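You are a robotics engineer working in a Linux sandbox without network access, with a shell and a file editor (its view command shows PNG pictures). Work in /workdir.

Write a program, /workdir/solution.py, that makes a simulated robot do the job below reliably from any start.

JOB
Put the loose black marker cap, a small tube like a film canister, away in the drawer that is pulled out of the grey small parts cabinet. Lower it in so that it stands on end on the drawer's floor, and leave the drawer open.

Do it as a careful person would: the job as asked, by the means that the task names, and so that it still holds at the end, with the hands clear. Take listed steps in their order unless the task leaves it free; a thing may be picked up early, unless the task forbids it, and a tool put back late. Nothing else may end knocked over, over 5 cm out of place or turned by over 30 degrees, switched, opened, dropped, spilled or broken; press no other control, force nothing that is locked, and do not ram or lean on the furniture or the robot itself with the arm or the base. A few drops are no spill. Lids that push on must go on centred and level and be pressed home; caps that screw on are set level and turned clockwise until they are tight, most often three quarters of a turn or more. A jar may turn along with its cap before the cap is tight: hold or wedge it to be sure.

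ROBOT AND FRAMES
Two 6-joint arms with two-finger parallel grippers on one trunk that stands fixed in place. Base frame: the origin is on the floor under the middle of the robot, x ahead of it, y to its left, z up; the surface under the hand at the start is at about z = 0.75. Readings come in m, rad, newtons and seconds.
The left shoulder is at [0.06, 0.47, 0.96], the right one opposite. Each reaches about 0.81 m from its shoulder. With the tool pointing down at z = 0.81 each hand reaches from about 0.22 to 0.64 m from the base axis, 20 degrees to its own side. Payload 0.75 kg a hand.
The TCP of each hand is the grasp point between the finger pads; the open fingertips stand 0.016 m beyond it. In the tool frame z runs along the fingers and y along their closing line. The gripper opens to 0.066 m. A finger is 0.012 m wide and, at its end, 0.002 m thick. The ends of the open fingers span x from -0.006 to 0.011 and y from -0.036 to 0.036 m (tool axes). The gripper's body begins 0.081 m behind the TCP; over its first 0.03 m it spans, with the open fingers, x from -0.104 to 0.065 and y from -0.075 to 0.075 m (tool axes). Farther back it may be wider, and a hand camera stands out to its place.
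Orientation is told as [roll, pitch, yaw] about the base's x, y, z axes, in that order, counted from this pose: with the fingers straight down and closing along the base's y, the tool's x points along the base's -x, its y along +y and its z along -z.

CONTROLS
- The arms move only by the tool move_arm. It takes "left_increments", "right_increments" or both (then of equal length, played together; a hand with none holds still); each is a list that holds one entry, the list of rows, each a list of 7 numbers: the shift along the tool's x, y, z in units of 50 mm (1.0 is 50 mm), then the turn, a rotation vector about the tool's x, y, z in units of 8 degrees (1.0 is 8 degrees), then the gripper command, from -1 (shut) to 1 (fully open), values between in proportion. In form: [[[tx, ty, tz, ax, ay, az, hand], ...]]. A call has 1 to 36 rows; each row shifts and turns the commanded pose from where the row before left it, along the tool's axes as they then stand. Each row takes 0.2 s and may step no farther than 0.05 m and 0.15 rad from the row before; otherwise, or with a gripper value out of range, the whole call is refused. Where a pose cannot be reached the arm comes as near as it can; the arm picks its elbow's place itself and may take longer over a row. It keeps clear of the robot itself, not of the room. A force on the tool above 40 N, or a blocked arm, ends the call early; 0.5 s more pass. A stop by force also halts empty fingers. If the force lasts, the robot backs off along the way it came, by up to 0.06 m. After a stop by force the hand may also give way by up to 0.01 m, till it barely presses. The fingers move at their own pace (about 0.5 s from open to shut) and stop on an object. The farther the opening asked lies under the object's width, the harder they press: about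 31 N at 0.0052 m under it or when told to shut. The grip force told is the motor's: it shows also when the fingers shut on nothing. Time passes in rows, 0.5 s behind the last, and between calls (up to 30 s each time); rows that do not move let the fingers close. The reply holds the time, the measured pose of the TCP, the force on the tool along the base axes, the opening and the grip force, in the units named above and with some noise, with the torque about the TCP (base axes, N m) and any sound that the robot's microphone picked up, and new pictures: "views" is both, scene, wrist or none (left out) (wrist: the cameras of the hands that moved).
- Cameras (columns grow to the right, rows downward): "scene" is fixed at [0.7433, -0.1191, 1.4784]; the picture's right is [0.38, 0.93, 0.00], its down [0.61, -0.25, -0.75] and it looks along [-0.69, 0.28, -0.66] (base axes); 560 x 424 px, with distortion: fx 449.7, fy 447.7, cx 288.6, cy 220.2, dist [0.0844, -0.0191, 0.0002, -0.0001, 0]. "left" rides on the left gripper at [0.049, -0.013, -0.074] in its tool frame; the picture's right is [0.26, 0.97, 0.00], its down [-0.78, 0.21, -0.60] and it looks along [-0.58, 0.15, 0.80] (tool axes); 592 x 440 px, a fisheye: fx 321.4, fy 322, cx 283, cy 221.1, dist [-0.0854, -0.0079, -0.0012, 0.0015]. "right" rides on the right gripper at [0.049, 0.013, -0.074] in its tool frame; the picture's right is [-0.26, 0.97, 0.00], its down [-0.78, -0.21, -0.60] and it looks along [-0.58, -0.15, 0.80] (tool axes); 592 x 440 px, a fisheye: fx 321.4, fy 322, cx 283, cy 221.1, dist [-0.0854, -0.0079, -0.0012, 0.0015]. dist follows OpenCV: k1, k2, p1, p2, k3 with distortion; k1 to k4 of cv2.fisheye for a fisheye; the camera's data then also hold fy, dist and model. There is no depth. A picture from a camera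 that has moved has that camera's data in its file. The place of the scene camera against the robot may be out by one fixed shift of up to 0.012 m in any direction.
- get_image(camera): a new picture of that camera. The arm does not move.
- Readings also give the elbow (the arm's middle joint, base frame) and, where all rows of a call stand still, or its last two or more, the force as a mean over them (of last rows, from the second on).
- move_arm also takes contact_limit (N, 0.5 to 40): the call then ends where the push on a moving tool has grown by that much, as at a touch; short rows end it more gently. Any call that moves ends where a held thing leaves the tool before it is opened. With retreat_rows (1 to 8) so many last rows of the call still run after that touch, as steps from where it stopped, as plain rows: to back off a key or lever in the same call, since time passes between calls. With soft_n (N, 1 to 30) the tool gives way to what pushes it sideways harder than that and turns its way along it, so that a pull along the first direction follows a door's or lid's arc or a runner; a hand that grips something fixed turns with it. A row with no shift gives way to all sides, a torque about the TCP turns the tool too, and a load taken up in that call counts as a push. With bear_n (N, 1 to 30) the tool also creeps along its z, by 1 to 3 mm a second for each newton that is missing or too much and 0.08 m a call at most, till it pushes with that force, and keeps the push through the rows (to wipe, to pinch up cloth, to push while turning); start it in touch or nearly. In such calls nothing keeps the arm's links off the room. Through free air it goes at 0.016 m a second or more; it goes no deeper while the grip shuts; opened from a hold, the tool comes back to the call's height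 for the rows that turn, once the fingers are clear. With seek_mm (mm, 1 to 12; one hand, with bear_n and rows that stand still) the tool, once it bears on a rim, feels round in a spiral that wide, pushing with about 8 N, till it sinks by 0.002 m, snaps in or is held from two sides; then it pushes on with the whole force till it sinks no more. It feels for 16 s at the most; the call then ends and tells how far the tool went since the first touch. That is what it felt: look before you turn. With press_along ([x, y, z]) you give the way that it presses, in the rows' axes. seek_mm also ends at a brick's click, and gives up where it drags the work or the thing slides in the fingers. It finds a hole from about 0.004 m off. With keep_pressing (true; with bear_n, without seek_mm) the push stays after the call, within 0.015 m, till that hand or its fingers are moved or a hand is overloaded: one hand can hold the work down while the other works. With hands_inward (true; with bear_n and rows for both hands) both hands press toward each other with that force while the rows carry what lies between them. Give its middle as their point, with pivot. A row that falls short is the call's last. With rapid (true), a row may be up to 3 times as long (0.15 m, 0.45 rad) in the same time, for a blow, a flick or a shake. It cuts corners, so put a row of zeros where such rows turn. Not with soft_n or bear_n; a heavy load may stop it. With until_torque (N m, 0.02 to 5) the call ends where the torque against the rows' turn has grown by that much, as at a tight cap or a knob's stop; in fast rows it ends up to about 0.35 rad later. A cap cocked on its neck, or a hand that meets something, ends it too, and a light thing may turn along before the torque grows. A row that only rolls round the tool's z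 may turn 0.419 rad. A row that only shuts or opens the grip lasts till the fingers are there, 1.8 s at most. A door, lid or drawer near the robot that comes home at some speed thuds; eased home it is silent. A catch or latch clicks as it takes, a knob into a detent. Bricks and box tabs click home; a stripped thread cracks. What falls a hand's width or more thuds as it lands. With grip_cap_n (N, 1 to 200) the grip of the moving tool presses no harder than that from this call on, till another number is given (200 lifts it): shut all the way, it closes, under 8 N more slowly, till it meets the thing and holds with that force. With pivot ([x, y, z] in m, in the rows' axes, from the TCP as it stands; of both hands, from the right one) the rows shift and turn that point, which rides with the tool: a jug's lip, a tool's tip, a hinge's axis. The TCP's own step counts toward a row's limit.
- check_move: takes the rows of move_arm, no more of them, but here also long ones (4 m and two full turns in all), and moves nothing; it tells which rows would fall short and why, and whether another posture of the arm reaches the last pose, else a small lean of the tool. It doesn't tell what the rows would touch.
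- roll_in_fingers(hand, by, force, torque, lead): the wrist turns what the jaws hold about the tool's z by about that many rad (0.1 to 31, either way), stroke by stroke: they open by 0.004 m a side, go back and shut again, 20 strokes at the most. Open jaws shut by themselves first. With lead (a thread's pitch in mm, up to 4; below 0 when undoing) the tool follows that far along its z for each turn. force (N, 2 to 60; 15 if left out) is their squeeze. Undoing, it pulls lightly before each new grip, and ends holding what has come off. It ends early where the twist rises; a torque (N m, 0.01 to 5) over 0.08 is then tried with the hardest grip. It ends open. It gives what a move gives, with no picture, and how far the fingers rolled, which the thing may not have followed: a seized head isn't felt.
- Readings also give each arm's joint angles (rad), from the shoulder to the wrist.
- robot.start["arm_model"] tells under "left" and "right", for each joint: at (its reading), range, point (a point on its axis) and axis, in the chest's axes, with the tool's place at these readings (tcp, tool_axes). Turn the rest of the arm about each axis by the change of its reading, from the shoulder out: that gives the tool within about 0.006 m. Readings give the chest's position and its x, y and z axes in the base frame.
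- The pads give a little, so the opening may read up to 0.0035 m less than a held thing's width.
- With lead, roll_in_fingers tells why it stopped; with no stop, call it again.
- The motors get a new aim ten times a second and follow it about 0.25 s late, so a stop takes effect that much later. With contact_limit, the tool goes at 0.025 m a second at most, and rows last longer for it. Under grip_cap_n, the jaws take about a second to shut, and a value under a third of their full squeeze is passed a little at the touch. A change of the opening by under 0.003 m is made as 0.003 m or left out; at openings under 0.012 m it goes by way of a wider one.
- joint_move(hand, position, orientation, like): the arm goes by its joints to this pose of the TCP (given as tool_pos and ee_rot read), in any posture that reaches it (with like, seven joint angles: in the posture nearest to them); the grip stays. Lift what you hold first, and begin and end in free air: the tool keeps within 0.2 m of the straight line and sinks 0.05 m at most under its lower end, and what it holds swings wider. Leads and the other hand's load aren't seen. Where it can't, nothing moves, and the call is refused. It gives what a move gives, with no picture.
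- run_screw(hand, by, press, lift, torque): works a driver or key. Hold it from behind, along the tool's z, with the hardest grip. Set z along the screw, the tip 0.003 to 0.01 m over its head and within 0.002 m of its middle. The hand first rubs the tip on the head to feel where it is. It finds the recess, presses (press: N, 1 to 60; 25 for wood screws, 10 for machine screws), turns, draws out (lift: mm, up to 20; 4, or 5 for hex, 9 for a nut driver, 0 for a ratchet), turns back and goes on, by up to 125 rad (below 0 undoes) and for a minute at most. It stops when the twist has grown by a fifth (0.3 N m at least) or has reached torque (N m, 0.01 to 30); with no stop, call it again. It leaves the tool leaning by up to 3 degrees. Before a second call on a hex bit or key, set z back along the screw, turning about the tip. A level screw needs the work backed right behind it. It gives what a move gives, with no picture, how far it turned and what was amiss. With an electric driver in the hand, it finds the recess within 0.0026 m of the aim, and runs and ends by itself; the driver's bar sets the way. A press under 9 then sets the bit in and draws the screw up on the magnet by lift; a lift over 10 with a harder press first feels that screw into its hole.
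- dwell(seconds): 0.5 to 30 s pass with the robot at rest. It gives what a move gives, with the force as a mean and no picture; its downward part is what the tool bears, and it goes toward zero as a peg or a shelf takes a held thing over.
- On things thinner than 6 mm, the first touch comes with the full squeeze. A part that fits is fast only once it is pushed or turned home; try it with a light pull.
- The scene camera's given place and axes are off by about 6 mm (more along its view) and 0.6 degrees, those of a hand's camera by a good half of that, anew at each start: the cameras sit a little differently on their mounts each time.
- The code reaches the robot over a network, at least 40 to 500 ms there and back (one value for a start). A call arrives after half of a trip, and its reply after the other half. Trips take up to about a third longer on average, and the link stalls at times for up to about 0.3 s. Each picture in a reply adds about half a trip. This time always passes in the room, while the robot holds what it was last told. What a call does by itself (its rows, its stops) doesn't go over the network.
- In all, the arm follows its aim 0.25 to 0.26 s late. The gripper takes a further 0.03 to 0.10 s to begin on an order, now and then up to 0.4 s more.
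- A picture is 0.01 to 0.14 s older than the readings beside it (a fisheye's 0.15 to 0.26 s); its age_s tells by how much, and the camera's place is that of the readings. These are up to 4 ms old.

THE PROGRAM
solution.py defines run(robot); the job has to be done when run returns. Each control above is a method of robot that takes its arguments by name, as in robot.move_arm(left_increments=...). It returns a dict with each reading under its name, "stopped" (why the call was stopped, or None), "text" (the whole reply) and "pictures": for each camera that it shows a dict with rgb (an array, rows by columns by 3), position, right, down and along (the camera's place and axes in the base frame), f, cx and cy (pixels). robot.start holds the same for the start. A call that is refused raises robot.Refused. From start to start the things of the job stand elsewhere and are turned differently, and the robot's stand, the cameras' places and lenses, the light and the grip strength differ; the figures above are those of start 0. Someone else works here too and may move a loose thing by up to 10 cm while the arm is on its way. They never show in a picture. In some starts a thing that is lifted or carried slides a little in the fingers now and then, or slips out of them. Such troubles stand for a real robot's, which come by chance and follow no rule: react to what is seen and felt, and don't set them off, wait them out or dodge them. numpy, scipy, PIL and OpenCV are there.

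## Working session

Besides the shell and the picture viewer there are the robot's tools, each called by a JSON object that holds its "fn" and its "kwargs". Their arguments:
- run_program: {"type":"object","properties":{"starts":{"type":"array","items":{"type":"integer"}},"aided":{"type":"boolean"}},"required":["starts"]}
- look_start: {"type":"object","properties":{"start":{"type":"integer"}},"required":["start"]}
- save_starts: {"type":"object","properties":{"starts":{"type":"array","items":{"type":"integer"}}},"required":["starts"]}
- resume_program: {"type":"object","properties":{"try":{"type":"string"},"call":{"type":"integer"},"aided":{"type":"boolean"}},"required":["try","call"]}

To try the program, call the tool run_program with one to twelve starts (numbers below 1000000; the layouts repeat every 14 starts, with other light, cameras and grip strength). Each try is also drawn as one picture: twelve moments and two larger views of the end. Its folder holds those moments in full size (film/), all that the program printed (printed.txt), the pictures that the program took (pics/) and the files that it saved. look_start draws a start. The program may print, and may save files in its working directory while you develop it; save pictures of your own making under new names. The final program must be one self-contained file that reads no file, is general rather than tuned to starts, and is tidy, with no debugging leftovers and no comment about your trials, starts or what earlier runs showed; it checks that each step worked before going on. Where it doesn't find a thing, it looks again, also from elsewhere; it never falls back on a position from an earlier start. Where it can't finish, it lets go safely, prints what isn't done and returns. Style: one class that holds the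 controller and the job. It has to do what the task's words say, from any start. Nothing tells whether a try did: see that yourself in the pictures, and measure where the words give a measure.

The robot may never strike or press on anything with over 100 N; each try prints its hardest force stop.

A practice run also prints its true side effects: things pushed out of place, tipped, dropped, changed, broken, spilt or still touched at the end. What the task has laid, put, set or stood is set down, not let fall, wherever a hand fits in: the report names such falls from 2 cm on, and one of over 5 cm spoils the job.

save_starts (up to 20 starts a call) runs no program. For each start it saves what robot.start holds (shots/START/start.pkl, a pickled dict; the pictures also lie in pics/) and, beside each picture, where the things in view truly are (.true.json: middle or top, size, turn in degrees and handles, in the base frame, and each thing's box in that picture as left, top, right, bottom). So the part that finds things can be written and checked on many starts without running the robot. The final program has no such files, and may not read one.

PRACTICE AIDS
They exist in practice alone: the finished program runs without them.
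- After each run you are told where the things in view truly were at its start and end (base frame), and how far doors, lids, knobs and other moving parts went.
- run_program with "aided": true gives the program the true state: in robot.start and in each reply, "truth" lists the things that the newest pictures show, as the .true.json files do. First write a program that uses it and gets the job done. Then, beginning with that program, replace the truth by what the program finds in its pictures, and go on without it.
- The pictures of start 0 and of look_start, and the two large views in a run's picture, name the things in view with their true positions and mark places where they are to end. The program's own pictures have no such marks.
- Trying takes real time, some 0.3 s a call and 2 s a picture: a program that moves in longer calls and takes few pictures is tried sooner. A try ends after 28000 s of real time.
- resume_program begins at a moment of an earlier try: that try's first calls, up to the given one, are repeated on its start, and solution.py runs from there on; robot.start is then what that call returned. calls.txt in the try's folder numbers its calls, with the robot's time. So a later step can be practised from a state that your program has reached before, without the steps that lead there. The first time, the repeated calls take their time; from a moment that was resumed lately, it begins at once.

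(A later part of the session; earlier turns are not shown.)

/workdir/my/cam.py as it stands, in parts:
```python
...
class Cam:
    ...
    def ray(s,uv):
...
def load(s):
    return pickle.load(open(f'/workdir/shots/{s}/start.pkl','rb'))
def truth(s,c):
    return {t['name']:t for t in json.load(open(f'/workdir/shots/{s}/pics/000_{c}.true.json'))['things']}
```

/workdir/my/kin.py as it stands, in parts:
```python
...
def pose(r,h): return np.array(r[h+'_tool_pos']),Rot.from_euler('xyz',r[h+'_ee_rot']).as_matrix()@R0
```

View /workdir/my/z.png

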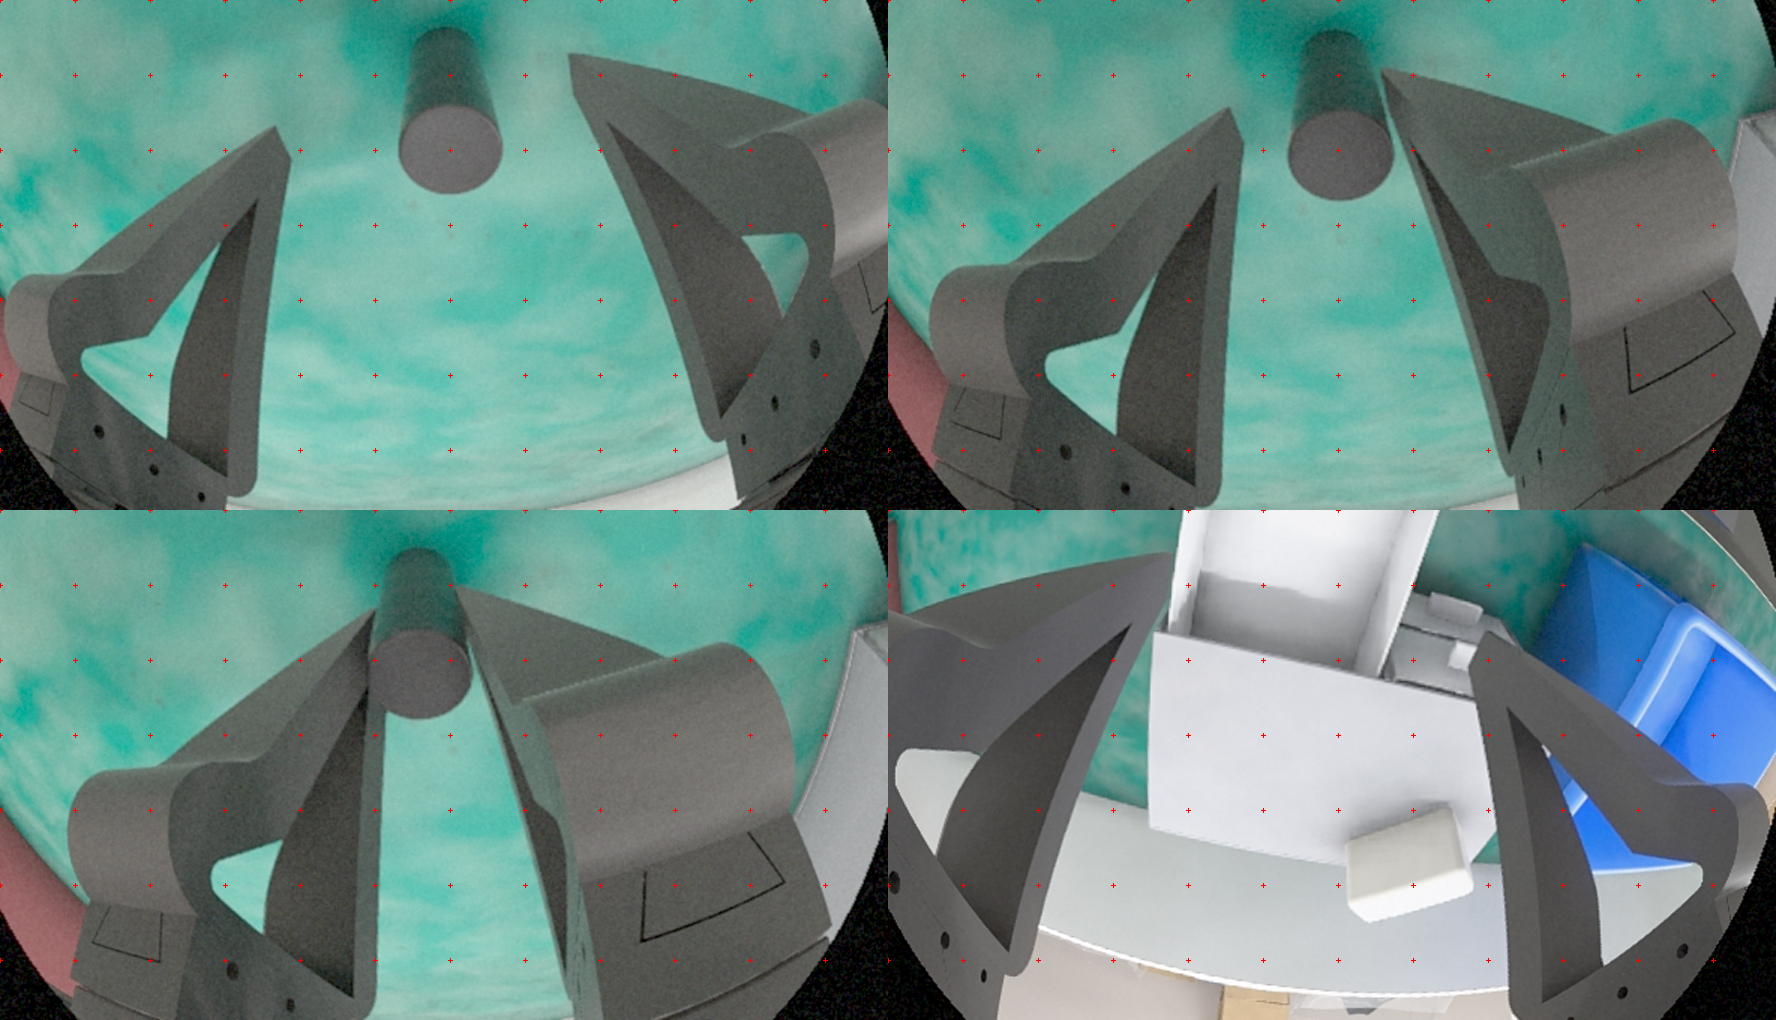

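```bash
cd /workdir; cat > my/tri.py <<'E'
import sys; sys.path.insert(0,'my')
from cam import *; from kin import *
np.set_printoptions(precision=4,suppress=True,linewidth=200)
L=dict((t,r) for t,r in pickle.load(open('runs/003_start0/log.pkl','rb')))
V=[]
for t in('d','half','shut'):
    r=L[t]; c=Cam(r['pictures']['right']); p,R=pose(r,'right'); c.p=R.T@(c.p-p); c.R=R.T@c.R; V.append((c,r['right_grip_width']/2))
    print(c.p, r['truth'][0]['centre'], p)
F={'tipnear':{-1:[(274,127),(340,108),None],1:[(569,55),(494,69),(455,78)]},
'tipfar':{-1:[(291,160),(356,143),None],1:[(574,95),None,None]},
'apex':{-1:[(257,198),(329,183),None],1:[(608,122),(526,147),None]},
'tribase':{-1:[(227,475),(307,486),(353,487)],1:[(721,420),(621,452),None]},
'farbase':{-1:[(255,492),(330,503),None],1:[(712,440),(618,474),None]},
'screw':{-1:[(98,431),(177,452),(232,460)],1:[(814,348),(675,413),None]},
'bulgeout':{-1:[(18,275),(65,267),(105,262)],1:[(858,100),(780,119),(722,133)]},
'bulgein':{-1:[(85,273),(160,261),(215,253)],1:[(775,133),(665,158),(570,181)]},
'rootout':{-1:[(16,375),(55,380),(87,396)],1:[None,(845,273),(794,304)]},
'rootin':{-1:[(66,386),(141,396),(195,404)],1:[(832,263),(686,341),(583,372)]},
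'boxout':{-1:[None,(45,447),(72,460)],1:[None,(875,335),(832,412)]},
}
for n,f in F.items():
    A=[];b=[]
    for s,l in f.items():
        for (c,w),uv in zip(V,l):
            if uv is None: continue
            d=c.ray(np.array([uv[0]/1.5,(uv[1]+150)/1.5]))*[1,s,1]; o=c.p*[1,s,1]-[0,w,0]
            M=np.eye(3)-np.outer(d,d); A.append(M); b.append(M@o)
    A=np.vstack(A); b=np.concatenate(b); x=np.linalg.lstsq(A,b,rcond=None)[0]
    print(n,x,np.abs(A@x-b).max().round(4))
E
python3 my/tri.py
```

```text
[ 0.0498  0.0128 -0.0744] [0.37, -0.059, 0.773] [ 0.3726 -0.0576  0.7874]
[ 0.0496  0.0131 -0.0743] [0.37, -0.059, 0.773] [ 0.3722 -0.0582  0.7859]
[ 0.0497  0.0129 -0.0743] [0.37, -0.066, 0.773] [ 0.3721 -0.0584  0.7856]
tipnear [0.0086 0.0002 0.0163] 0.0003
tipfar [-0.0005 -0.0004  0.0156] 0.0002
apex [ 0.0016  0.0023 -0.0014] 0.0009
tribase [-0.0174  0.0074 -0.0545] 0.0004
farbase [-0.0279  0.0083 -0.0549] 0.0007
screw [ 0.0123  0.0078 -0.0613] 0.0002
bulgeout [ 0.0273  0.0238 -0.0451] 0.0007
bulgein [ 0.0218  0.0115 -0.04  ] 0.0013
rootout [ 0.0199  0.0263 -0.0593] 0.0006
rootin [ 0.0197  0.008  -0.0583] 0.0008
boxout [ 0.0192  0.0267 -0.0687] 0.0021
```

```bash
cd /workdir
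cat > my/p1_geom.py <<'E'
"""Stand the loose marker cap on end in the open drawer of the small parts cabinet.

The cap and the cabinet are found by fitting their outlines to the pictures. The hand
cameras also show how far each hand lies from its readings, and the joints' friction is
made up for in every move. Where one arm cannot reach both the cap and the drawer, the cap
is stood on the mat between them and the other arm takes it from there.

A pose is a pair (position, rotation matrix). Lengths are in m, angles in rad.
"""
import itertools
from types import SimpleNamespace

import cv2
import numpy as np
from scipy.ndimage import map_coordinates, maximum_filter
from scipy.spatial.transform import Rotation

HANDS = ("left", "right")
X, Y, Z = np.eye(3)
IDENTITY = (np.zeros(3), np.eye(3))
FINGERS_DOWN = np.diag([-1.0, 1.0, -1.0])
TABLE = 0.75

CAP_RADIUS, CAP_LENGTH = 0.009, 0.046

# The cabinet's frame: on the table under its front face, on the open drawer's middle line,
# with x pointing into the cabinet.
CABINET_DEPTH, CABINET_HEIGHT = 0.2, 0.175
CABINET_NEAR_SIDE, CABINET_FAR_SIDE = 0.076, 0.224
DRAWER_OUT, DRAWER_HALF_WIDTH, DRAWER_WALL = 0.1305, 0.069, 0.002
DRAWER_UNDERSIDE, DRAWER_FLOOR, DRAWER_RIM = 0.0923, 0.0945, 0.168
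TAB_LENGTH, TAB_HALF_WIDTH, TAB_HEIGHT = 0.0217, 0.025, 0.137

# One finger in the tool's frame, with y counted outward from its gripping face.
FINGER_HULL = np.array([
    [0.009, 0.0, 0.016], [-0.001, 0.0, 0.016], [0.009, 0.002, 0.016], [-0.001, 0.002, 0.016],
    [0.026, 0.008, -0.042], [0.028, 0.025, -0.044], [0.024, 0.007, -0.075], [0.024, 0.028, -0.075],
    [-0.029, 0.007, -0.054], [-0.029, 0.027, -0.054], [-0.029, 0.007, -0.075], [-0.029, 0.028, -0.075]])
FINGER_OUTLINE = np.array([
    [0.0150, 0.0130, -0.0150], [0.0086, 0.0015, 0.0163], [0.0086, 0.0, 0.0163],
    [-0.0005, 0.0, 0.0160], [-0.0190, 0.0056, -0.0320]])
FULL_OPENING = 0.066


def turn(vector):
    """The rotation matrix of a rotation vector."""
    return cv2.Rodrigues(np.asarray(vector, float))[0]


def turn_vector(matrix):
    return Rotation.from_matrix(matrix).as_rotvec()


def unit(vector):
    return vector / (np.linalg.norm(vector, axis=-1, keepdims=True) + 1e-12)


def into_base(pose, points):
    return pose[0] + np.asarray(points) @ pose[1].T


def into_frame(pose, points):
    return (np.asarray(points) - pose[0]) @ pose[1]


def compose(outer, inner):
    return into_base(outer, inner[0]), outer[1] @ inner[1]


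def relative(outer, pose):
    return into_frame(outer, pose[0]), outer[1].T @ pose[1]


def adjusted(pose, change):
    """A pose shifted along the base axes and turned about its own by the six numbers given."""
    return pose[0] + change[:3], pose[1] @ turn(change[3:6])


def project(view, camera, points):
    """The pixels of points, for a view's lens at the given camera pose."""
    local = into_frame(camera, points)
    k = view.dist
    if view.fisheye:
        across = np.hypot(local[..., 0], local[..., 1]) + 1e-12
        angle = np.minimum(np.arctan2(across, local[..., 2]), 1.5)
        bent = angle * np.polyval([k[3], k[2], k[1], k[0], 1], angle ** 2)
        flat = local[..., :2] * (bent / across)[..., None]
    else:
        x, y = np.moveaxis(local[..., :2] / np.maximum(local[..., 2:], 1e-3), -1, 0)
        r2 = np.minimum(x * x + y * y, 1.5)
        gain = np.polyval([k[4], k[1], k[0], 1], r2)
        flat = np.stack([x * gain + 2 * k[2] * x * y + k[3] * (r2 + 2 * x * x),
                         y * gain + 2 * k[3] * x * y + k[2] * (r2 + 2 * y * y)], axis=-1)
    return flat * view.focal + view.centre


def point_at_height(view, camera, pixel, height):
    """Where a pixel's ray comes down to a height, or None if it does not."""
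    flat = ((np.asarray(pixel, float) - view.centre) / view.focal).reshape(1, 1, 2)
    undistort = cv2.fisheye.undistortPoints if view.fisheye else cv2.undistortPoints
    ray = camera[1] @ unit(np.append(undistort(flat, np.eye(3), view.dist).ravel(), 1))
    if ray[2] > -0.15:
        return None
    return camera[0] + ray * (height - camera[0][2]) / ray[2]


def sample(image, pixels, outside=0.0):
    return map_coordinates(image, [pixels[..., 1], pixels[..., 0]], output=np.float32, order=1, cval=outside)


def line_samples(start, end, bright, count):
    """Rows of (point, tangent, direction of the brighter side) along an edge."""
    start, end = np.asarray(start, float), np.asarray(end, float)
    points = start + np.linspace(0.08, 0.92, count)[:, None] * (end - start)
    return np.stack(np.broadcast_arrays(points, unit(end - start), unit(np.asarray(bright, float))), axis=1)


def cap_outline(eye):
    """Samples of the cap's silhouette from an eye, in the cap's frame (z along its axis)."""
    angles = np.linspace(0, 2 * np.pi, 40, endpoint=False)
    radial = np.stack([np.cos(angles), np.sin(angles), 0 * angles], axis=1)
    wall_seen = radial @ eye > CAP_RADIUS
    parts = []
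    for end in (-Z, Z):
        rim = radial[wall_seen != (end @ eye > CAP_LENGTH / 2)]
        parts.append(np.stack([CAP_RADIUS * rim + end * CAP_LENGTH / 2, np.cross(Z, rim), rim + end], axis=1))
    distance = np.hypot(eye[0], eye[1])
    if distance > 1.5 * CAP_RADIUS:
        count = int(5 + 12 * distance / np.linalg.norm(eye))
        for sign in (-1, 1):
            out = turn(Z * (np.arctan2(eye[1], eye[0]) + sign * np.arccos(CAP_RADIUS / distance))) @ X
            parts.append(line_samples(CAP_RADIUS * out - Z * CAP_LENGTH / 2,
                                      CAP_RADIUS * out + Z * CAP_LENGTH / 2, out, count))
    return np.concatenate(parts)


def cabinet_box(side):
    """The low and high corner of the cabinet's body, which lies to one side of the drawer."""
    low, high = sorted((-side * CABINET_NEAR_SIDE, side * CABINET_FAR_SIDE))
    return np.array([[0, low, 0], [CABINET_DEPTH, high, CABINET_HEIGHT]])


def hidden_by(box, points, eye):
    """Which points a box hides from an eye."""
    with np.errstate(divide="ignore", invalid="ignore"):
        near, far = ((corner - points) / (eye - points) for corner in (box[0] + 5e-4, box[1] - 5e-4))
    enter, leave = np.minimum(near, far).max(axis=1), np.maximum(near, far).min(axis=1)
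    return (enter < leave) & (leave > 0)


def cabinet_outline(eye, side):
    """Samples of the drawer's silhouette and of the edges of the cabinet's top."""
    body = cabinet_box(side)
    drawer = np.array([[-DRAWER_OUT, -DRAWER_HALF_WIDTH, DRAWER_UNDERSIDE], [0, DRAWER_HALF_WIDTH, DRAWER_RIM]])
    tab = np.array([[-DRAWER_OUT - TAB_LENGTH, -TAB_HALF_WIDTH, TAB_HEIGHT - 0.004],
                    [-DRAWER_OUT, TAB_HALF_WIDTH, TAB_HEIGHT]])
    parts = []
    for box, spacing in ((drawer, 0.005), (tab, 0.005), (body, 0.01)):
        faces = [(axis, end) for axis in range(3) for end in (0, 1)]
        seen = {face: (eye[face[0]] - box[face[1], face[0]]) * (face[1] - 0.5) > 0 for face in faces}
        for first, second in itertools.combinations(faces, 2):
            if box is body:
                wanted = second == (2, 1) and first[0] != 2
            else:
                wanted = first[0] != second[0] and first != (0, 1) and seen[first] != seen[second]
            if wanted:
                ends = box.copy()
                for axis, end in (first, second):
                    ends[:, axis] = box[end, axis]
                inward = (box.mean(axis=0) - ends.mean(axis=0)) * ((1, 1, 0) if box is body else 1)
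                count = int(np.linalg.norm(ends[1] - ends[0]) / spacing)
                parts.append(line_samples(*ends, inward, count))
    samples = np.concatenate(parts)
    hidden = [hidden_by(box, samples[:, 0], eye) for box in (body, drawer, tab)]
    return samples[~np.any(hidden, axis=0)]


def both_fingers(points, opening):
    """Points of one finger, placed on each of the two."""
    return [(points + Y * opening / 2) * (1, side, 1) for side in (-1, 1)]


def finger_outline(opening):
    """Samples of the fingertips' silhouettes, in the tool's frame."""
    parts = []
    for corners in both_fingers(FINGER_OUTLINE, opening):
        for first, last, count in ((0, 1, 14), (2, 3, 8), (3, 4, 14)):
            outward = (corners[first] + corners[last]) / 2 - corners.mean(axis=0)
            parts.append(line_samples(corners[first], corners[last], outward, count))
    return np.concatenate(parts)


def wire(corners, count):
    """Points along all the lines between some corners."""
    return np.concatenate([np.linspace(a, b, count) for a, b in itertools.combinations(corners, 2)])
E
cat > my/p2_vision.py <<'E'


class CapStower:
    """The controller of both arms and the job."""

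    def __init__(self, robot):
        self.robot = robot
        self.reading = robot.start
        self.arms = {hand: self.make_arm(hand) for hand in HANDS}
        self.bias = {name: np.zeros(6) for name in HANDS + ("scene",)}
        self.mount_error = {hand: None for hand in HANDS}
        self.cabinet = None

    # ---------------------------------------------------------------- pictures

    def make_view(self, name, picture):
        """A picture with its lens, its camera's place and the channels that the fits use."""
        axes = np.array([picture["right"], picture["down"], picture["along"]], float).T
        camera = np.array(picture["position"], float), Rotation.from_matrix(axes).as_matrix()
        holder = camera if name == "scene" else self.read_pose(name)
        rgb = cv2.GaussianBlur(picture["rgb"].astype(np.float32), (0, 0), 0.8)
        red, green, blue = np.moveaxis(rgb, 2, 0)
        low, high = rgb.min(axis=2), rgb.max(axis=2)
        view = SimpleNamespace(
            name=name, holder=holder, mount=relative(holder, camera), bias=self.bias[name].copy(),
            focal=np.array([picture["f"], picture.get("fy", picture["f"])]),
            centre=np.array([picture["cx"], picture["cy"]]), fisheye=picture.get("model") == "fisheye",
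            dist=np.array(picture.get("dist", np.zeros(5)), float),
            whiteness=low, lightness=np.maximum(2 * green - red, high),
            mat=((green > 1.25 * red + 6) & (green > 0.9 * blue)).astype(np.float32),
            pale=((low > 75) & (low > 0.75 * high)).astype(np.float32),
            coloured=((high > 1.7 * low + 12) & (green < 0.8 * high)).astype(np.float32),
            clear=np.ones(low.shape, np.float32))
        if name in HANDS:
            self.correct_mount(view)
            self.mask_hand(view)
        return view

    def correct_mount(self, view):
        """Find how a hand camera sits on its mount from where it sees the open fingertips."""
        opening = self.reading[f"{view.name}_grip_width"]
        known = self.mount_error[view.name]
        if (known is None or known.quality < 0.9) and opening > 0.06:
            own = SimpleNamespace(**{**vars(view), "holder": view.mount, "mount": IDENTITY, "bias": np.zeros(6)})
            fit = self.fit_outline(own, view.lightness, lambda eye: finger_outline(opening), IDENTITY,
                                   pose_spread=[0] * 6, bias_spread=[0.003] * 3 + [0.005] * 3, search=16)
            if fit.quality > (0.65 if known is None else known.quality):
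                known = self.mount_error[view.name] = fit
        if known is not None:
            view.mount = adjusted(view.mount, known.bias)

    def mask_hand(self, view):
        """Rule out the fingers and the black corners of a hand camera's picture."""
        height, width = view.clear.shape
        hidden = np.zeros((height, width), np.uint8)
        for corners in both_fingers(FINGER_HULL, self.reading[f"{view.name}_grip_width"]):
            pixels = project(view, view.mount, wire(corners, 6))
            cv2.fillConvexPoly(hidden, cv2.convexHull(np.round(pixels).astype(np.int32)), 1)
        rows, columns = np.mgrid[:height, :width]
        hidden[np.hypot(columns - width / 2, rows - height / 2) > 0.49 * width] = 1
        view.clear = 1 - cv2.dilate(hidden, np.ones((5, 5), np.uint8)).astype(np.float32)

    @staticmethod
    def camera_of(view, bias=None):
        return compose(adjusted(view.holder, view.bias if bias is None else bias), view.mount)

    def fit_outline(self, view, image, outline, pose, pose_spread, bias_spread, search):
        """Fit a thing's pose and the camera's bias so that its outline lies on the image's edges.

        The spreads tell how far each of the six numbers may be off, and `search` how many
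        pixels the outline may be. The quality is the share of the outline that met an edge.
        """
        spread = np.concatenate([pose_spread, bias_spread, [0.3]])
        free = np.flatnonzero(spread)

        def state(x):
            return adjusted(pose, x[:6]), view.bias + x[6:12]

        def pixels(x, points):
            thing, bias = state(x)
            return project(view, self.camera_of(view, bias), into_base(thing, points))

        def trace(x):
            thing, bias = state(x)
            samples = outline(into_frame(thing, self.camera_of(view, bias)[0]))
            here = pixels(x, samples[:, 0])
            along, bright = (pixels(x, samples[:, 0] + 1e-4 * samples[:, k]) - here for k in (1, 2))
            normals = unit(along)[:, ::-1] * (1, -1)
            normals *= np.sign((normals * bright).sum(axis=1))[:, None]
            return samples[:, 0], here, normals

        def solve(x, points, edges, normals, scale):
            def misses(x):
                return ((pixels(x, points) - edges) * normals).sum(axis=1) + x[12]
            for _ in range(3):
                miss = misses(x)
                slopes = np.stack([(misses(x + 1e-3 * spread * np.eye(13)[k]) - miss) / 1e-3 for k in free], axis=1)
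                weighted = slopes.T / (1 + (miss / scale) ** 2) / scale ** 2
                step = np.linalg.solve(weighted @ slopes + np.eye(len(free)),
                                       weighted @ miss + x[free] / spread[free])
                x = x.copy()
                x[free] -= step * spread[free]
            return x

        x = np.zeros(13)
        points, here, normals = trace(x)
        if search:
            shift = self.best_shift(view, image, here, normals, search)
            x = solve(x, points, here + shift, normals, 3.0)
        size = np.ptp(here, axis=0).max()
        for reach in (8, 6, 4, 3, 2, 2, 1.5):
            reach = min(reach, max(2, size / 6))
            points, here, normals = trace(x)
            seen = sample(view.clear, here) > 0.99
            offsets, found = self.find_edges(image, here, normals, reach)
            found &= seen
            if found.sum() < 8:
                break
            edges = here + offsets[:, None] * normals
            x = solve(x, points[found], edges[found], normals[found], max(0.6, reach / 3))
        points, here, normals = trace(x)
        seen = sample(view.clear, here) > 0.99
        offsets, found = self.find_edges(image, here, normals, 3)
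        met = seen & found & (np.abs(offsets - x[12]) < 1.0)
        thing, bias = state(x)
        return SimpleNamespace(pose=thing, bias=bias, met=int(met.sum()), quality=met.sum() / max(seen.sum(), 20),
                               strain=np.linalg.norm(x[free] / spread[free]), pixels=here, seen=seen, hits=met)

    @staticmethod
    def best_shift(view, image, pixels, normals, search):
        """The shift in the picture that lays an outline best on edges of the right sense."""
        smooth = cv2.GaussianBlur(np.log(image + 20), (0, 0), 2.0)
        slope_y, slope_x = (slope * view.clear for slope in np.gradient(smooth))
        steps = np.arange(-search, search + 1, 2.0)
        shifts = np.stack(np.meshgrid(steps, steps), axis=-1).reshape(-1, 2)
        tried = pixels + shifts[:, None]
        slopes = sample(slope_x, tried) * normals[:, 0] + sample(slope_y, tried) * normals[:, 1]
        scores = np.clip(slopes, -0.02, 0.08).sum(axis=1) * (1 - 0.1 * np.linalg.norm(shifts, axis=1) / search)
        return shifts[scores.argmax()]

    @staticmethod
    def find_edges(image, pixels, normals, reach):
        """How far along each normal the image brightens most steeply, and whether it clearly does."""
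        steps = np.arange(-reach - 1, reach + 1.1, 0.25)
        line = pixels[:, None] + steps[:, None] * normals[:, None]
        aside = (normals[:, ::-1] * (1, -1))[:, None]
        profile = sum(sample(image, line + k * aside, np.nan) for k in (-1, 0, 1)) / 3
        rise = np.nan_to_num(profile[:, 8:] - profile[:, :-8])
        best = rise.argmax(axis=1)
        rows = np.arange(len(best))
        found = (rise[rows, best] > 4 + 0.04 * profile[rows, best]) & (best > 0) & (best < rise.shape[1] - 1)
        return steps[4:-4][best], found

    # ---------------------------------------------------------------- finding things

    @staticmethod
    def bias_spread(view, share=1.0):
        """How far a camera's pose may be off, but for a level shift, which goes to the thing's place."""
        spread = [0, 0, 0.012] + [0.012] * 3 if view.name == "scene" else [0, 0, 0.006] + [0.04] * 3
        return share * np.array(spread)

    def search_cabinet(self, view):
        """Look for the cabinet with its open drawer anywhere in one view; the best fit or None."""
        cell, half = 0.006, 0.27
        xs, ys = np.meshgrid(np.arange(-0.1, 1.05, cell), np.arange(-0.9, 0.9, cell), indexing="ij")

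        def paleness(height):
            pixels = project(view, self.camera_of(view), np.stack([xs, ys, 0 * xs + TABLE + height], axis=-1))
            return sample(view.clear * (1.5 * view.pale - 0.5 - 0.5 * view.mat), pixels)

        top = paleness(CABINET_HEIGHT)
        solid = np.min([paleness(h) for h in np.linspace(DRAWER_UNDERSIDE + 0.004, DRAWER_RIM - 0.004, 3)], axis=0)
        grid = np.stack(np.meshgrid(*[np.arange(-half, half + cell / 2, cell)] * 2, [0], indexing="ij"), axis=-1)[:, :, 0]
        candidates = []
        for side, yaw in itertools.product((1, -1), np.radians(np.arange(-90, 91, 7.5))):
            x, y, _ = np.moveaxis(grid @ turn(Z * yaw), -1, 0)
            beyond_drawer = np.maximum(-DRAWER_OUT - x, np.abs(y) - DRAWER_HALF_WIDTH)
            beyond_body = np.max([-x, -CABINET_NEAR_SIDE - side * y, side * y - CABINET_FAR_SIDE], axis=0)
            drawer, around = (beyond_drawer < 0) & (x < 0), (np.abs(beyond_drawer - 0.02) < 0.016) & (x < -0.03)
            body, beside = (beyond_body < 0) & (x < 0.12), (np.abs(beyond_body - 0.02) < 0.016) & (x < 0.12) & (x > 0)
            score = sum(cv2.filter2D(evidence, -1, weight * (inside / inside.sum() - outside / outside.sum()),
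                                     borderType=cv2.BORDER_CONSTANT)
                        for evidence, inside, outside, weight in ((solid, drawer, around, 1), (top, body, beside, 0.5)))
            at = np.unravel_index(score.argmax(), score.shape)
            candidates.append((score[at], side, (np.array([xs[at], ys[at], TABLE]), turn(Z * yaw))))
        candidates.sort(key=lambda candidate: -candidate[0])
        fits = [self.fit_cabinet(view, pose, side, [0.03, 0.03, 0, 0, 0, 0.15], 1.0, 10)
                for score, side, pose in candidates[:4] if score > 1.0]
        return max(filter(None, fits), key=lambda fit: fit.met * fit.quality, default=None)

    def fit_cabinet(self, view, pose, side, spread, bias_share, search):
        fit = self.fit_outline(view, view.whiteness, lambda eye: cabinet_outline(eye, side), pose,
                               spread, self.bias_spread(view, bias_share), search)
        fit.side = side
        return fit if fit.quality > 0.0 and fit.met > 0 else None

    def search_cap(self, view):
        """Fits of the cap to every dark spot of its size on the mat or in the drawer, best first."""
        camera = self.camera_of(view)
        span = int(np.clip(1.4 * CAP_LENGTH * view.focal[0] / (camera[0][2] - TABLE), 21, 121)) | 1
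        ground = cv2.morphologyEx(view.lightness, cv2.MORPH_CLOSE, np.ones((span, span), np.uint8))
        dark = (view.lightness < 0.6 * ground) & (view.mat + view.coloured < 0.5) | (view.lightness < 0.4 * ground)
        dark = cv2.morphologyEx((dark & (view.clear > 0)).astype(np.uint8), cv2.MORPH_OPEN, np.ones((3, 3), np.uint8))
        count, _, stats, middles = cv2.connectedComponentsWithStats(dark)
        fits = []
        for area, middle in zip(stats[1:, cv2.CC_STAT_AREA], middles[1:]):
            floor = self.floor_seen_at(view, middle)
            point = point_at_height(view, camera, middle, floor + CAP_RADIUS)
            if point is None or not (0.1 < point[0] < 0.95 and abs(point[1]) < 0.85):
                continue
            side_on = 2 * CAP_RADIUS * CAP_LENGTH * (view.focal[0] / np.linalg.norm(point - camera[0])) ** 2
            if not 0.15 < area / side_on < 2.5:
                continue
            guesses = [(point_at_height(view, camera, middle, floor + CAP_LENGTH / 2), np.eye(3))]
            guesses += [(point, turn(Z * heading) @ turn(Y * np.pi / 2)) for heading in np.arange(4) * np.pi / 4]
            fits += [self.fit_cap(view, guess, 6) for guess in guesses]
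        return sorted(filter(None, fits), key=lambda fit: -fit.score)

    def floor_seen_at(self, view, pixel):
        """The height of the drawer's floor if a pixel looks into the drawer, else the table's."""
        point = point_at_height(view, self.camera_of(view), pixel, TABLE + DRAWER_RIM)
        if point is not None and self.over_drawer(point, 0.01):
            around = pixel + 25 * unit(np.array(list(itertools.product((-1, 0, 1), repeat=2)), float))
            if sample(view.mat, around).mean() < 0.3:
                return TABLE + DRAWER_FLOOR
        return TABLE

    def over_drawer(self, point, margin=0.0):
        if self.cabinet is None:
            return False
        x, y, _ = into_frame(self.cabinet.pose, point)
        return -DRAWER_OUT - margin < x < margin and abs(y) < DRAWER_HALF_WIDTH + margin

    def fit_cap(self, view, pose, search):
        """Fit the cap as it stands or lies near a pose; None if the picture does not bear that out."""
        standing = abs(pose[1][2, 2]) > 0.7
        spread = [0.02, 0.02, 0, 0 if standing else 0.5, 0, 0]
        fit = self.fit_outline(view, view.lightness, cap_outline, pose, spread, self.bias_spread(view, 0.5), search)
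        fit.standing = standing
        fit.score = fit.quality - 0.02 * fit.strain
        return fit if fit.quality > 0.0 and fit.met > 0 else None
E
cat > my/p3_motion.py <<'E'

    # ---------------------------------------------------------------- arms

    def make_arm(self, hand):
        """An arm's chain of joints in the base frame, and what is known of its state."""
        model = self.reading["arm_model"][hand]
        chest = np.array(self.reading["chest position"], float), np.array(self.reading["chest axes"], float).T
        used = [k for k, axis in enumerate(model["axis"]) if np.any(axis)]
        tool = np.array(model["tcp"], float), Rotation.from_matrix(np.transpose(model["tool_axes"])).as_matrix()
        return SimpleNamespace(
            used=used, zero=np.array(model["at"])[used], limits=np.array(model["range"])[used],
            points=into_base(chest, np.array(model["point"])[used]),
            axes=unit(np.array(model["axis"])[used] @ chest[1].T), tool=compose(chest, tool),
            command=None, opening=FULL_OPENING,
            sag=np.array([0, -0.0195, -0.008, 0, 0, 0]), drag=np.array([0.0035, 0.018, 0.008, 0.003, 0.005, 0.004]))

    def forward(self, hand, joints):
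        """The tool's pose at some joint angles, with the joints' points and axes."""
        arm = self.arms[hand]
        link, points, axes = IDENTITY, [], []
        for point, axis, angle in zip(arm.points, arm.axes, joints - arm.zero):
            points.append(into_base(link, point))
            axes.append(link[1] @ axis)
            rotation = turn(axis * angle)
            link = compose(link, (point - rotation @ point, rotation))
        return compose(link, arm.tool), np.array(points), np.array(axes)

    def inverse(self, hand, pose, near):
        """The joint angles near some others that give a pose, or None."""
        joints = np.array(near, float)
        for _ in range(30):
            tool, points, axes = self.forward(hand, joints)
            miss = np.concatenate([pose[0] - tool[0], turn_vector(pose[1] @ tool[1].T)])
            if np.abs(miss).max() < 1e-5:
                return joints
            jacobian = np.hstack([np.cross(axes, tool[0] - points), axes]).T
            step = np.linalg.solve(jacobian.T @ jacobian + 1e-6 * np.eye(6), jacobian.T @ miss)
            joints += step * min(1, 0.4 / np.abs(step).max())
        return None

    def read_pose(self, hand):
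        rotation = Rotation.from_euler("xyz", self.reading[f"{hand}_ee_rot"]).as_matrix()
        return np.array(self.reading[f"{hand}_tool_pos"], float), rotation @ FINGERS_DOWN

    def true_pose(self, hand):
        return adjusted(self.read_pose(hand), self.bias[hand])

    def read_joints(self, hand):
        rough = np.array(self.reading[f"{hand}_joint angles"])[self.arms[hand].used]
        fine = self.inverse(hand, self.read_pose(hand), rough)
        return rough if fine is None else fine

    def reset_command(self, hand):
        """Make the commanded pose a known one, about where the hand is."""
        arm = self.arms[hand]
        position, rotation = self.forward(hand, self.read_joints(hand) + arm.sag)[0]
        angles = Rotation.from_matrix(rotation @ FINGERS_DOWN).as_euler("xyz")
        self.reading = self.robot.joint_move(hand=hand, position=position.tolist(), orientation=angles.tolist(),
                                             like=self.reading[f"{hand}_joint angles"])
        arm.command = position, rotation

    def send(self, hand, aims, openings=None):
        """Command a row for each set of joint angles; False if the arm was stopped."""
        arm = self.arms[hand]
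        rows = []
        for joints, opening in zip(aims, itertools.repeat(arm.opening) if openings is None else openings):
            start, goal = arm.command, self.forward(hand, joints)[0]
            shift, rotation = relative(start, goal)
            vector = turn_vector(rotation)
            count = int(max(np.linalg.norm(shift) / 0.048, np.linalg.norm(vector) / 0.14)) + 1
            for k in range(count):
                rows.append([*(shift @ turn(vector * k / count) / count / 0.05).tolist(),
                             *(np.degrees(vector) / count / 8).tolist(), float(2 * opening / FULL_OPENING - 1)])
            arm.command, arm.opening = goal, opening
        for first in range(0, len(rows), 36):
            self.reading = self.robot.move_arm(**{f"{hand}_increments": [rows[first:first + 36]]})
            if self.reading["stopped"]:
                arm.command = self.read_pose(hand)
                return False
        return True

    def move(self, hand, goal, speed=0.12):
        """Go straight to a true pose, leading each joint by as much as it trails."""
        arm = self.arms[hand]
        if arm.command is None:
            self.reset_command(hand)
        start, goal = self.read_pose(hand), adjusted(goal, -self.bias[hand])
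        shift, vector = goal[0] - start[0], turn_vector(start[1].T @ goal[1])
        count = int(1.5 * max(np.linalg.norm(shift) / speed, np.linalg.norm(vector) / 0.5) / 0.2) + 1
        shares = np.linspace(0, 1, count + 1)
        shares = shares ** 2 * (3 - 2 * shares)
        path = [self.read_joints(hand)]
        for share in shares[1:]:
            path.append(self.inverse(hand, (start[0] + share * shift, start[1] @ turn(share * vector)), path[-1]))
            if path[-1] is None:
                raise RuntimeError("out of reach")
        ways = np.clip(np.diff(path, axis=0) / np.diff(shares)[:, None] / 0.003, -1, 1)
        aims = list(path[1:] + arm.sag + ways * arm.drag)
        done = self.send(hand, aims + [aims[-1], aims[-1], path[-1] + arm.sag])
        short = path[-1] - self.read_joints(hand)
        self.note(hand, path, ways[-1], short, done)
        if done:
            arm.sag += 0.35 * short * np.abs(ways[-1])
            arm.drag = np.maximum(arm.drag + 0.1 * short * ways[-1], 0.001)
        return done

    def look(self, name):
        self.reading = {**self.reading, **self.robot.get_image(camera=name)}
        return self.make_view(name, self.reading["pictures"][name])
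E
cat > my/core.py <<'E'
import os
_d=os.path.dirname(__file__)
exec(''.join(open(f'{_d}/{n}').read() for n in ('p1_geom.py','p2_vision.py','p3_motion.py')))
E
cat > my/t_cab.py <<'E'
import sys,time; sys.path.insert(0,'my')
from core import *; from cam import load,truth; from montage import mont
np.set_printoptions(precision=1,suppress=True,linewidth=200)
ims=[]
for s in eval(sys.argv[1]):
    st=load(s); S=CapStower(SimpleNamespace(start=st)); T={}
    for c in('scene','left','right'): T.update(truth(s,c))
    ce=T['upper right parts drawer']['centre']; org=np.array([ce[0]+.039,ce[1],.75]); cap=np.array(T['marker cap']['centre'])
    for c in('scene','left','right'):
        t=time.time(); v=S.make_view(c,st['pictures'][c]); f=S.search_cabinet(v); t1=time.time()-t
        o=f'{s:2} {c:5} '
        m=S.mount_error.get(c)
        o+=(f'm{m.quality:.2f} {m.bias[:3]*1e3}'.ljust(24) if m else ' '*24)
        if f: o+=f'cab q{f.quality:.2f} n{f.met:3} s{f.strain:.1f} side{f.side:2} err{(f.pose[0]-org)[:2]*1e3} yaw{np.degrees(turn_vector(f.pose[1])[2]):.1f}'.ljust(62)
        else: o+=' '*62
        t=time.time(); cs=S.search_cap(v)
        o+=' | '+' '.join(f'{"S" if k.standing else "L"}{k.quality:.2f}/{k.strain:.1f}@{np.linalg.norm((k.pose[0]-cap)[:2])*1e3:.0f}' for k in cs[:3])
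        print(o,f'{t1:.1f}s {time.time()-t:.1f}s')
E
python3 my/t_cab.py "range(20)"
```

```text
 0 scene                         cab q0.92 n146 s1.5 side 1 err[ 4.1 -1.1] yaw0.3               | S1.00/0.7@7 L0.67/1.2@381 L0.64/1.5@21 0.5s 1.0s
 0 left  m0.78 [-3.3 -3.2  2.9]  cab q0.91 n160 s1.0 side 1 err[1.9 3.9] yaw1.1                 | S1.00/1.7@14 L0.64/1.0@18 L0.63/1.3@17 0.5s 0.5s
 0 right m0.79 [-0.2  0.1 -1.3]  cab q0.67 n 82 s1.7 side-1 err[10.8 11.2] yaw-3.0              | S1.00/2.5@4 L0.77/2.0@199 S0.66/1.8@534 0.5s 0.5s
 1 scene                         cab q0.80 n 97 s0.8 side 1 err[ -4.7 -11.6] yaw-0.1            | S1.00/1.2@5 L1.00/2.9@33 L1.00/2.9@33 0.4s 0.1s
 1 left  m0.78 [-1.7  1.7 -2.5]  cab q0.92 n183 s1.6 side 1 err[-1.2 -3.2] yaw0.4               | S0.67/2.8@701 L0.65/2.2@419 L0.65/2.7@418 0.5s 0.4s
 1 right m0.69 [-0.7 -0.6 -0. ]  cab q0.36 n 73 s1.6 side-1 err[ 324.2 -463.9] yaw-5.5          | S1.00/2.0@5 L0.66/0.9@26 L0.61/1.7@16 0.4s 0.3s
 2 scene                         cab q0.96 n136 s1.3 side 1 err[3.  0.3] yaw0.3                 | S1.00/1.4@10 L0.64/1.9@406 L0.60/1.1@12 0.4s 0.7s
 2 left  m0.83 [-1.  -2.6  1.4]  cab q0.92 n164 s1.3 side 1 err[0.5 2.8] yaw0.8                 | S1.00/1.8@4 L0.76/1.1@2 L0.74/1.4@3 0.5s 0.8s
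 2 right                         cab q0.61 n 51 s2.2 side-1 err[-14.4  11. ] yaw2.3             | S1.00/2.9@14 L0.74/0.9@233 L0.76/3.5@230 0.5s 0.4s
 3 scene                         cab q0.81 n101 s1.6 side 1 err[-5.7 -7.3] yaw0.2               | S1.00/1.3@9 L0.65/1.0@14 L0.65/1.0@15 0.5s 0.5s
 3 left  m0.72 [ 2.9  0.5 -1.1]  cab q0.93 n180 s1.9 side 1 err[3.6 8.5] yaw0.5                 | S1.00/2.2@17 L0.76/0.6@205 L0.76/1.7@206 0.5s 1.3s
 3 right m0.68 [-1.3  3.4  0.8]  cab q0.34 n 65 s3.5 side 1 err[ 448.9 -400.3] yaw82.2          | S1.00/2.7@11 L0.54/1.2@24 L0.53/0.8@25 0.5s 0.5s
 4 scene                         cab q0.86 n161 s0.7 side 1 err[ 2.1 -3.2] yaw-0.1              | S1.00/1.4@2 L0.80/0.6@772 L0.71/1.0@392 0.5s 1.0s
 4 left                          cab q0.87 n177 s1.1 side 1 err[1.6 1.4] yaw1.8                 | L0.80/0.8@463 L0.80/1.6@475 S0.73/0.8@464 0.5s 0.5s
 4 right m0.76 [-2.  -3.3  3. ]  cab q0.20 n 42 s5.7 side-1 err[ 251.3 -225.6] yaw-89.3         | S1.00/2.8@26 L0.94/4.9@28 L0.75/1.3@549 0.5s 0.3s
 5 scene                         cab q0.87 n184 s0.9 side 1 err[ 2.7 12. ] yaw0.5               | S1.00/1.1@19 L1.00/1.3@21 L1.00/1.3@21 0.5s 0.8s
 5 left                          cab q0.92 n157 s1.2 side 1 err[ -6.8 -10.4] yaw-3.4            | S1.00/1.2@22 L0.94/4.4@58 L0.94/4.4@58 0.5s 0.7s
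 5 right m0.71 [ 2.   0.9 -0.9]  cab q0.30 n 62 s1.0 side 1 err[ 411.6 -391. ] yaw2.0           | S1.00/1.3@7 L0.62/1.7@344 L0.56/2.0@409 0.5s 0.7s
 6 scene                         cab q0.82 n 94 s0.6 side 1 err[ 3.  -3.2] yaw-0.5              | S1.00/1.1@6 L0.61/1.4@19 L0.59/0.9@10 0.5s 0.6s
 6 left  m0.81 [0.8 2.6 2.8]     cab q0.94 n173 s1.5 side 1 err[-0.4  5.7] yaw1.9               | S1.00/1.7@8 L0.76/0.6@164 L0.73/1.4@480 0.5s 1.1s
 6 right m0.65 [-4.9 -0.7 -2.5]  cab q0.24 n 48 s1.9 side-1 err[ 431.1 -454.5] yaw-17.2         | S1.00/1.7@15 L0.61/1.6@161 L0.56/0.6@165 0.5s 0.5s
 7 scene                         cab q0.93 n163 s0.9 side 1 err[10.9 -2.6] yaw0.5               | S1.00/1.1@9 L0.68/1.4@523 L0.67/0.8@524 0.5s 0.8s
 7 left                          cab q0.91 n177 s1.4 side 1 err[ 4.4 -5.3] yaw-2.3              | S1.00/1.8@7 L1.00/2.1@15 L1.00/2.5@15 0.5s 0.8s
 7 right m0.69 [ 1.5  0.2 -1.1]  cab q0.25 n 46 s6.0 side-1 err[ 409.  -188.7] yaw-83.4         | S1.00/2.9@9 L0.57/1.0@25 L0.59/1.8@25 0.5s 0.2s
 8 scene                         cab q0.85 n 92 s0.5 side 1 err[ 1.7 -9.6] yaw-0.1              | L1.00/0.8@17 S1.00/1.0@13 L1.00/1.3@17 0.5s 1.2s
 8 left  m0.75 [ 3.   1.5 -4.5]  cab q0.92 n163 s1.1 side 1 err[-2.3 -0.9] yaw0.3               | S1.00/1.0@9 L0.97/0.8@182 L0.93/5.1@66 0.5s 0.6s
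 8 right m0.75 [-1.   1.1 -2.2]  cab q0.65 n 80 s2.1 side-1 err[ 8.  -3.5] yaw-0.6              | S1.00/1.6@9 L0.87/0.9@403 S0.86/0.5@389 0.5s 0.4s
 9 scene                         cab q0.93 n164 s0.8 side 1 err[-0.2  1.4] yaw0.6               | S1.00/1.3@5 S0.71/1.9@421 L0.68/2.2@538 0.5s 1.1s
 9 left                          cab q0.93 n189 s1.4 side 1 err[4.6 7.8] yaw1.1                 | L0.63/1.4@396 L0.60/0.6@400 L0.60/1.4@632 0.5s 0.5s
 9 right                         cab q0.36 n 60 s2.0 side-1 err[ 323.4 -479.4] yaw0.4           | S1.00/1.6@16 L0.76/1.1@355 L0.74/0.9@358 0.5s 0.4s
10 scene                         cab q0.95 n174 s0.5 side 1 err[-15.5   0.9] yaw0.5             | S1.00/1.5@16 L0.84/2.3@428 L0.74/1.9@32 0.5s 1.3s
10 left                          cab q0.93 n170 s2.1 side 1 err[1.1 2.6] yaw0.2                 | S1.00/2.1@22 L0.88/1.0@95 L0.88/1.3@95 0.5s 0.9s
10 right m0.67 [3.3 1.4 4.3]     cab q0.27 n 56 s1.4 side 1 err[ 478.8 -807.9] yaw70.8          | S1.00/0.5@112 L0.94/1.1@115 L0.94/1.2@116 0.5s 0.7s
11 scene                         cab q0.84 n132 s1.3 side 1 err[-3.2 -6.5] yaw0.0               | S1.00/0.9@2 L0.71/1.2@380 S0.63/1.3@366 0.5s 0.8s
11 left  m0.81 [-2.1  5.1  3.8]  cab q0.92 n151 s2.1 side 1 err[-4.3 -6.6] yaw-1.3              | L0.60/0.9@541 L0.59/1.7@535 S0.48/2.3@337 0.5s 0.3s
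11 right m0.79 [ 4.1  0.8 -0.2]  cab q0.26 n 57 s1.6 side 1 err[ 256.7 -270.4] yaw-0.8          | S1.00/1.6@25 L0.69/1.3@11 L0.64/1.8@19 0.5s 0.4s
12 scene                         cab q0.78 n 94 s0.7 side 1 err[ -1.2 -12. ] yaw-0.0            | L0.62/1.1@26 S0.61/1.1@9 L0.55/0.9@42 0.5s 0.6s
12 left  m0.85 [ 2.   1.4 -1.2]  cab q0.92 n168 s3.0 side 1 err[ -1.6 -16. ] yaw-5.7            | S1.00/3.6@41 L1.00/4.7@75 L0.82/0.6@132 0.5s 0.9s
12 right m0.71 [-2.1 -0.7  3.9]  cab q0.33 n 64 s2.7 side 1 err[ 443.5 -427. ] yaw82.9          | S1.00/2.7@12 L0.60/1.0@38 L0.61/1.6@315 0.5s 0.8s
13 scene                         cab q0.70 n120 s0.6 side 1 err[-8.8 -8.4] yaw0.0               | S1.00/1.2@11 L0.72/0.9@18 L0.69/1.1@618 0.5s 2.2s
13 left  m0.68 [ 0.4  1.2 -1.7]  cab q0.91 n153 s0.9 side 1 err[-0.7 -2.4] yaw-1.0              | S1.00/1.6@9 L0.97/4.6@61 L0.97/4.7@62 0.5s 0.5s
13 right                         cab q0.35 n 74 s1.1 side-1 err[ 421.6 -460.7] yaw-5.1          | S1.00/1.3@3 L0.70/2.2@541 L0.65/1.8@196 0.5s 0.4s
14 scene                         cab q0.81 n135 s1.2 side 1 err[-7.8 -6.8] yaw0.2               | S1.00/1.2@22 L0.71/1.1@37 L0.71/1.2@29 0.5s 1.2s
14 left  m0.71 [-0.3 -2.1 -2.8]  cab q0.92 n160 s1.4 side 1 err[2.4 4.6] yaw1.1                 | S1.00/1.8@19 L0.66/1.2@16 L0.66/1.4@16 0.5s 0.6s
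14 right m0.75 [ 1.6  4.5 -3.5]  cab q0.69 n 80 s1.1 side-1 err[11.2  4.1] yaw-2.9              | S1.00/2.6@6 L0.95/1.9@356 L0.90/0.4@357 0.5s 0.6s
15 scene                         cab q0.87 n153 s1.1 side 1 err[ 4.2 -5.4] yaw-0.2              | S1.00/1.0@3 L0.59/1.0@4 L0.59/1.5@4 0.5s 0.4s
15 left  m0.79 [ 4.1  1.6 -1.2]  cab q0.92 n157 s1.1 side 1 err[ 0.9 -1.1] yaw0.5               | S1.00/1.3@16 L1.00/2.0@47 L1.00/2.3@48 0.5s 1.4s
15 right                         cab q0.39 n 75 s1.8 side-1 err[ 323.5 -466. ] yaw-5.0          | S1.00/1.5@5 L0.87/0.8@117 L0.66/0.5@18 0.5s 0.7s
16 scene                         cab q0.88 n121 s0.7 side 1 err[ 2.5 -6.9] yaw0.3               | S1.00/0.8@12 L0.76/2.4@197 L0.72/0.9@23 0.5s 1.2s
16 left  m0.82 [-0.8 -1.2  2. ]  cab q0.92 n165 s1.0 side 1 err[1.2 2.2] yaw1.6                 | S1.00/1.2@15 L1.00/3.6@64 L1.00/3.7@64 0.5s 0.9s
16 right m0.81 [-2.7 -2.9  3.6]  cab q0.59 n 42 s1.8 side-1 err[-23.   10.5] yaw0.8             | S1.00/3.5@17 L0.65/1.1@241 L0.69/3.3@237 0.5s 0.5s
17 scene                         cab q0.78 n166 s1.1 side 1 err[ 3.5 -9.1] yaw-0.6              | S1.00/0.8@15 L1.00/2.5@41 L1.00/2.5@41 0.5s 1.5s
17 left  m0.76 [-3.8 -0.9 -2.1]  cab q0.84 n155 s2.2 side 1 err[3.8 8.6] yaw0.7                 | S1.00/2.3@17 L0.95/1.4@7 L0.95/2.0@7 0.5s 0.6s
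17 right                         cab q0.31 n 65 s4.4 side 1 err[ 474.6 -373.1] yaw78.8          | S1.00/2.5@12 L0.74/1.6@280 L0.67/1.1@294 0.5s 0.6s
18 scene                         cab q0.84 n142 s4.4 side 1 err[55.1 -6.8] yaw-0.1              | S1.00/1.0@10 L0.77/1.4@772 L0.67/0.6@298 0.5s 2.3s
18 left                          cab q0.90 n205 s1.1 side 1 err[0.2 5. ] yaw1.6                 | L0.78/1.0@412 L0.79/1.8@412 L0.77/0.7@122 0.5s 1.0s
18 right m0.76 [ 2.3  1.5 -2. ]  cab q0.36 n 71 s1.6 side 1 err[ 255.1 -833.6] yaw-4.8          | L0.53/0.9@492 S0.47/2.4@393 L0.43/1.2@381 0.5s 0.3s
19 scene                         cab q0.87 n185 s1.7 side 1 err[4.2 0.9] yaw-0.2                | S1.00/1.2@6 L0.95/1.9@6 L0.56/2.0@12 0.5s 0.7s
19 left  m0.72 [ 1.2  0.7 -3.8]  cab q0.23 n 39 s1.2 side 1 err[416.6 370.1] yaw-6.8            | L0.63/1.5@938 L0.47/0.7@954 L0.40/0.6@946 0.5s 0.1s
19 right m0.65 [-1.9 -0.4  4.3]  cab q0.30 n 63 s1.2 side 1 err[ 425.1 -389.5] yaw0.7           | S1.00/0.9@2 L0.61/1.7@331 S0.58/1.3@341 0.5s 1.5s
```

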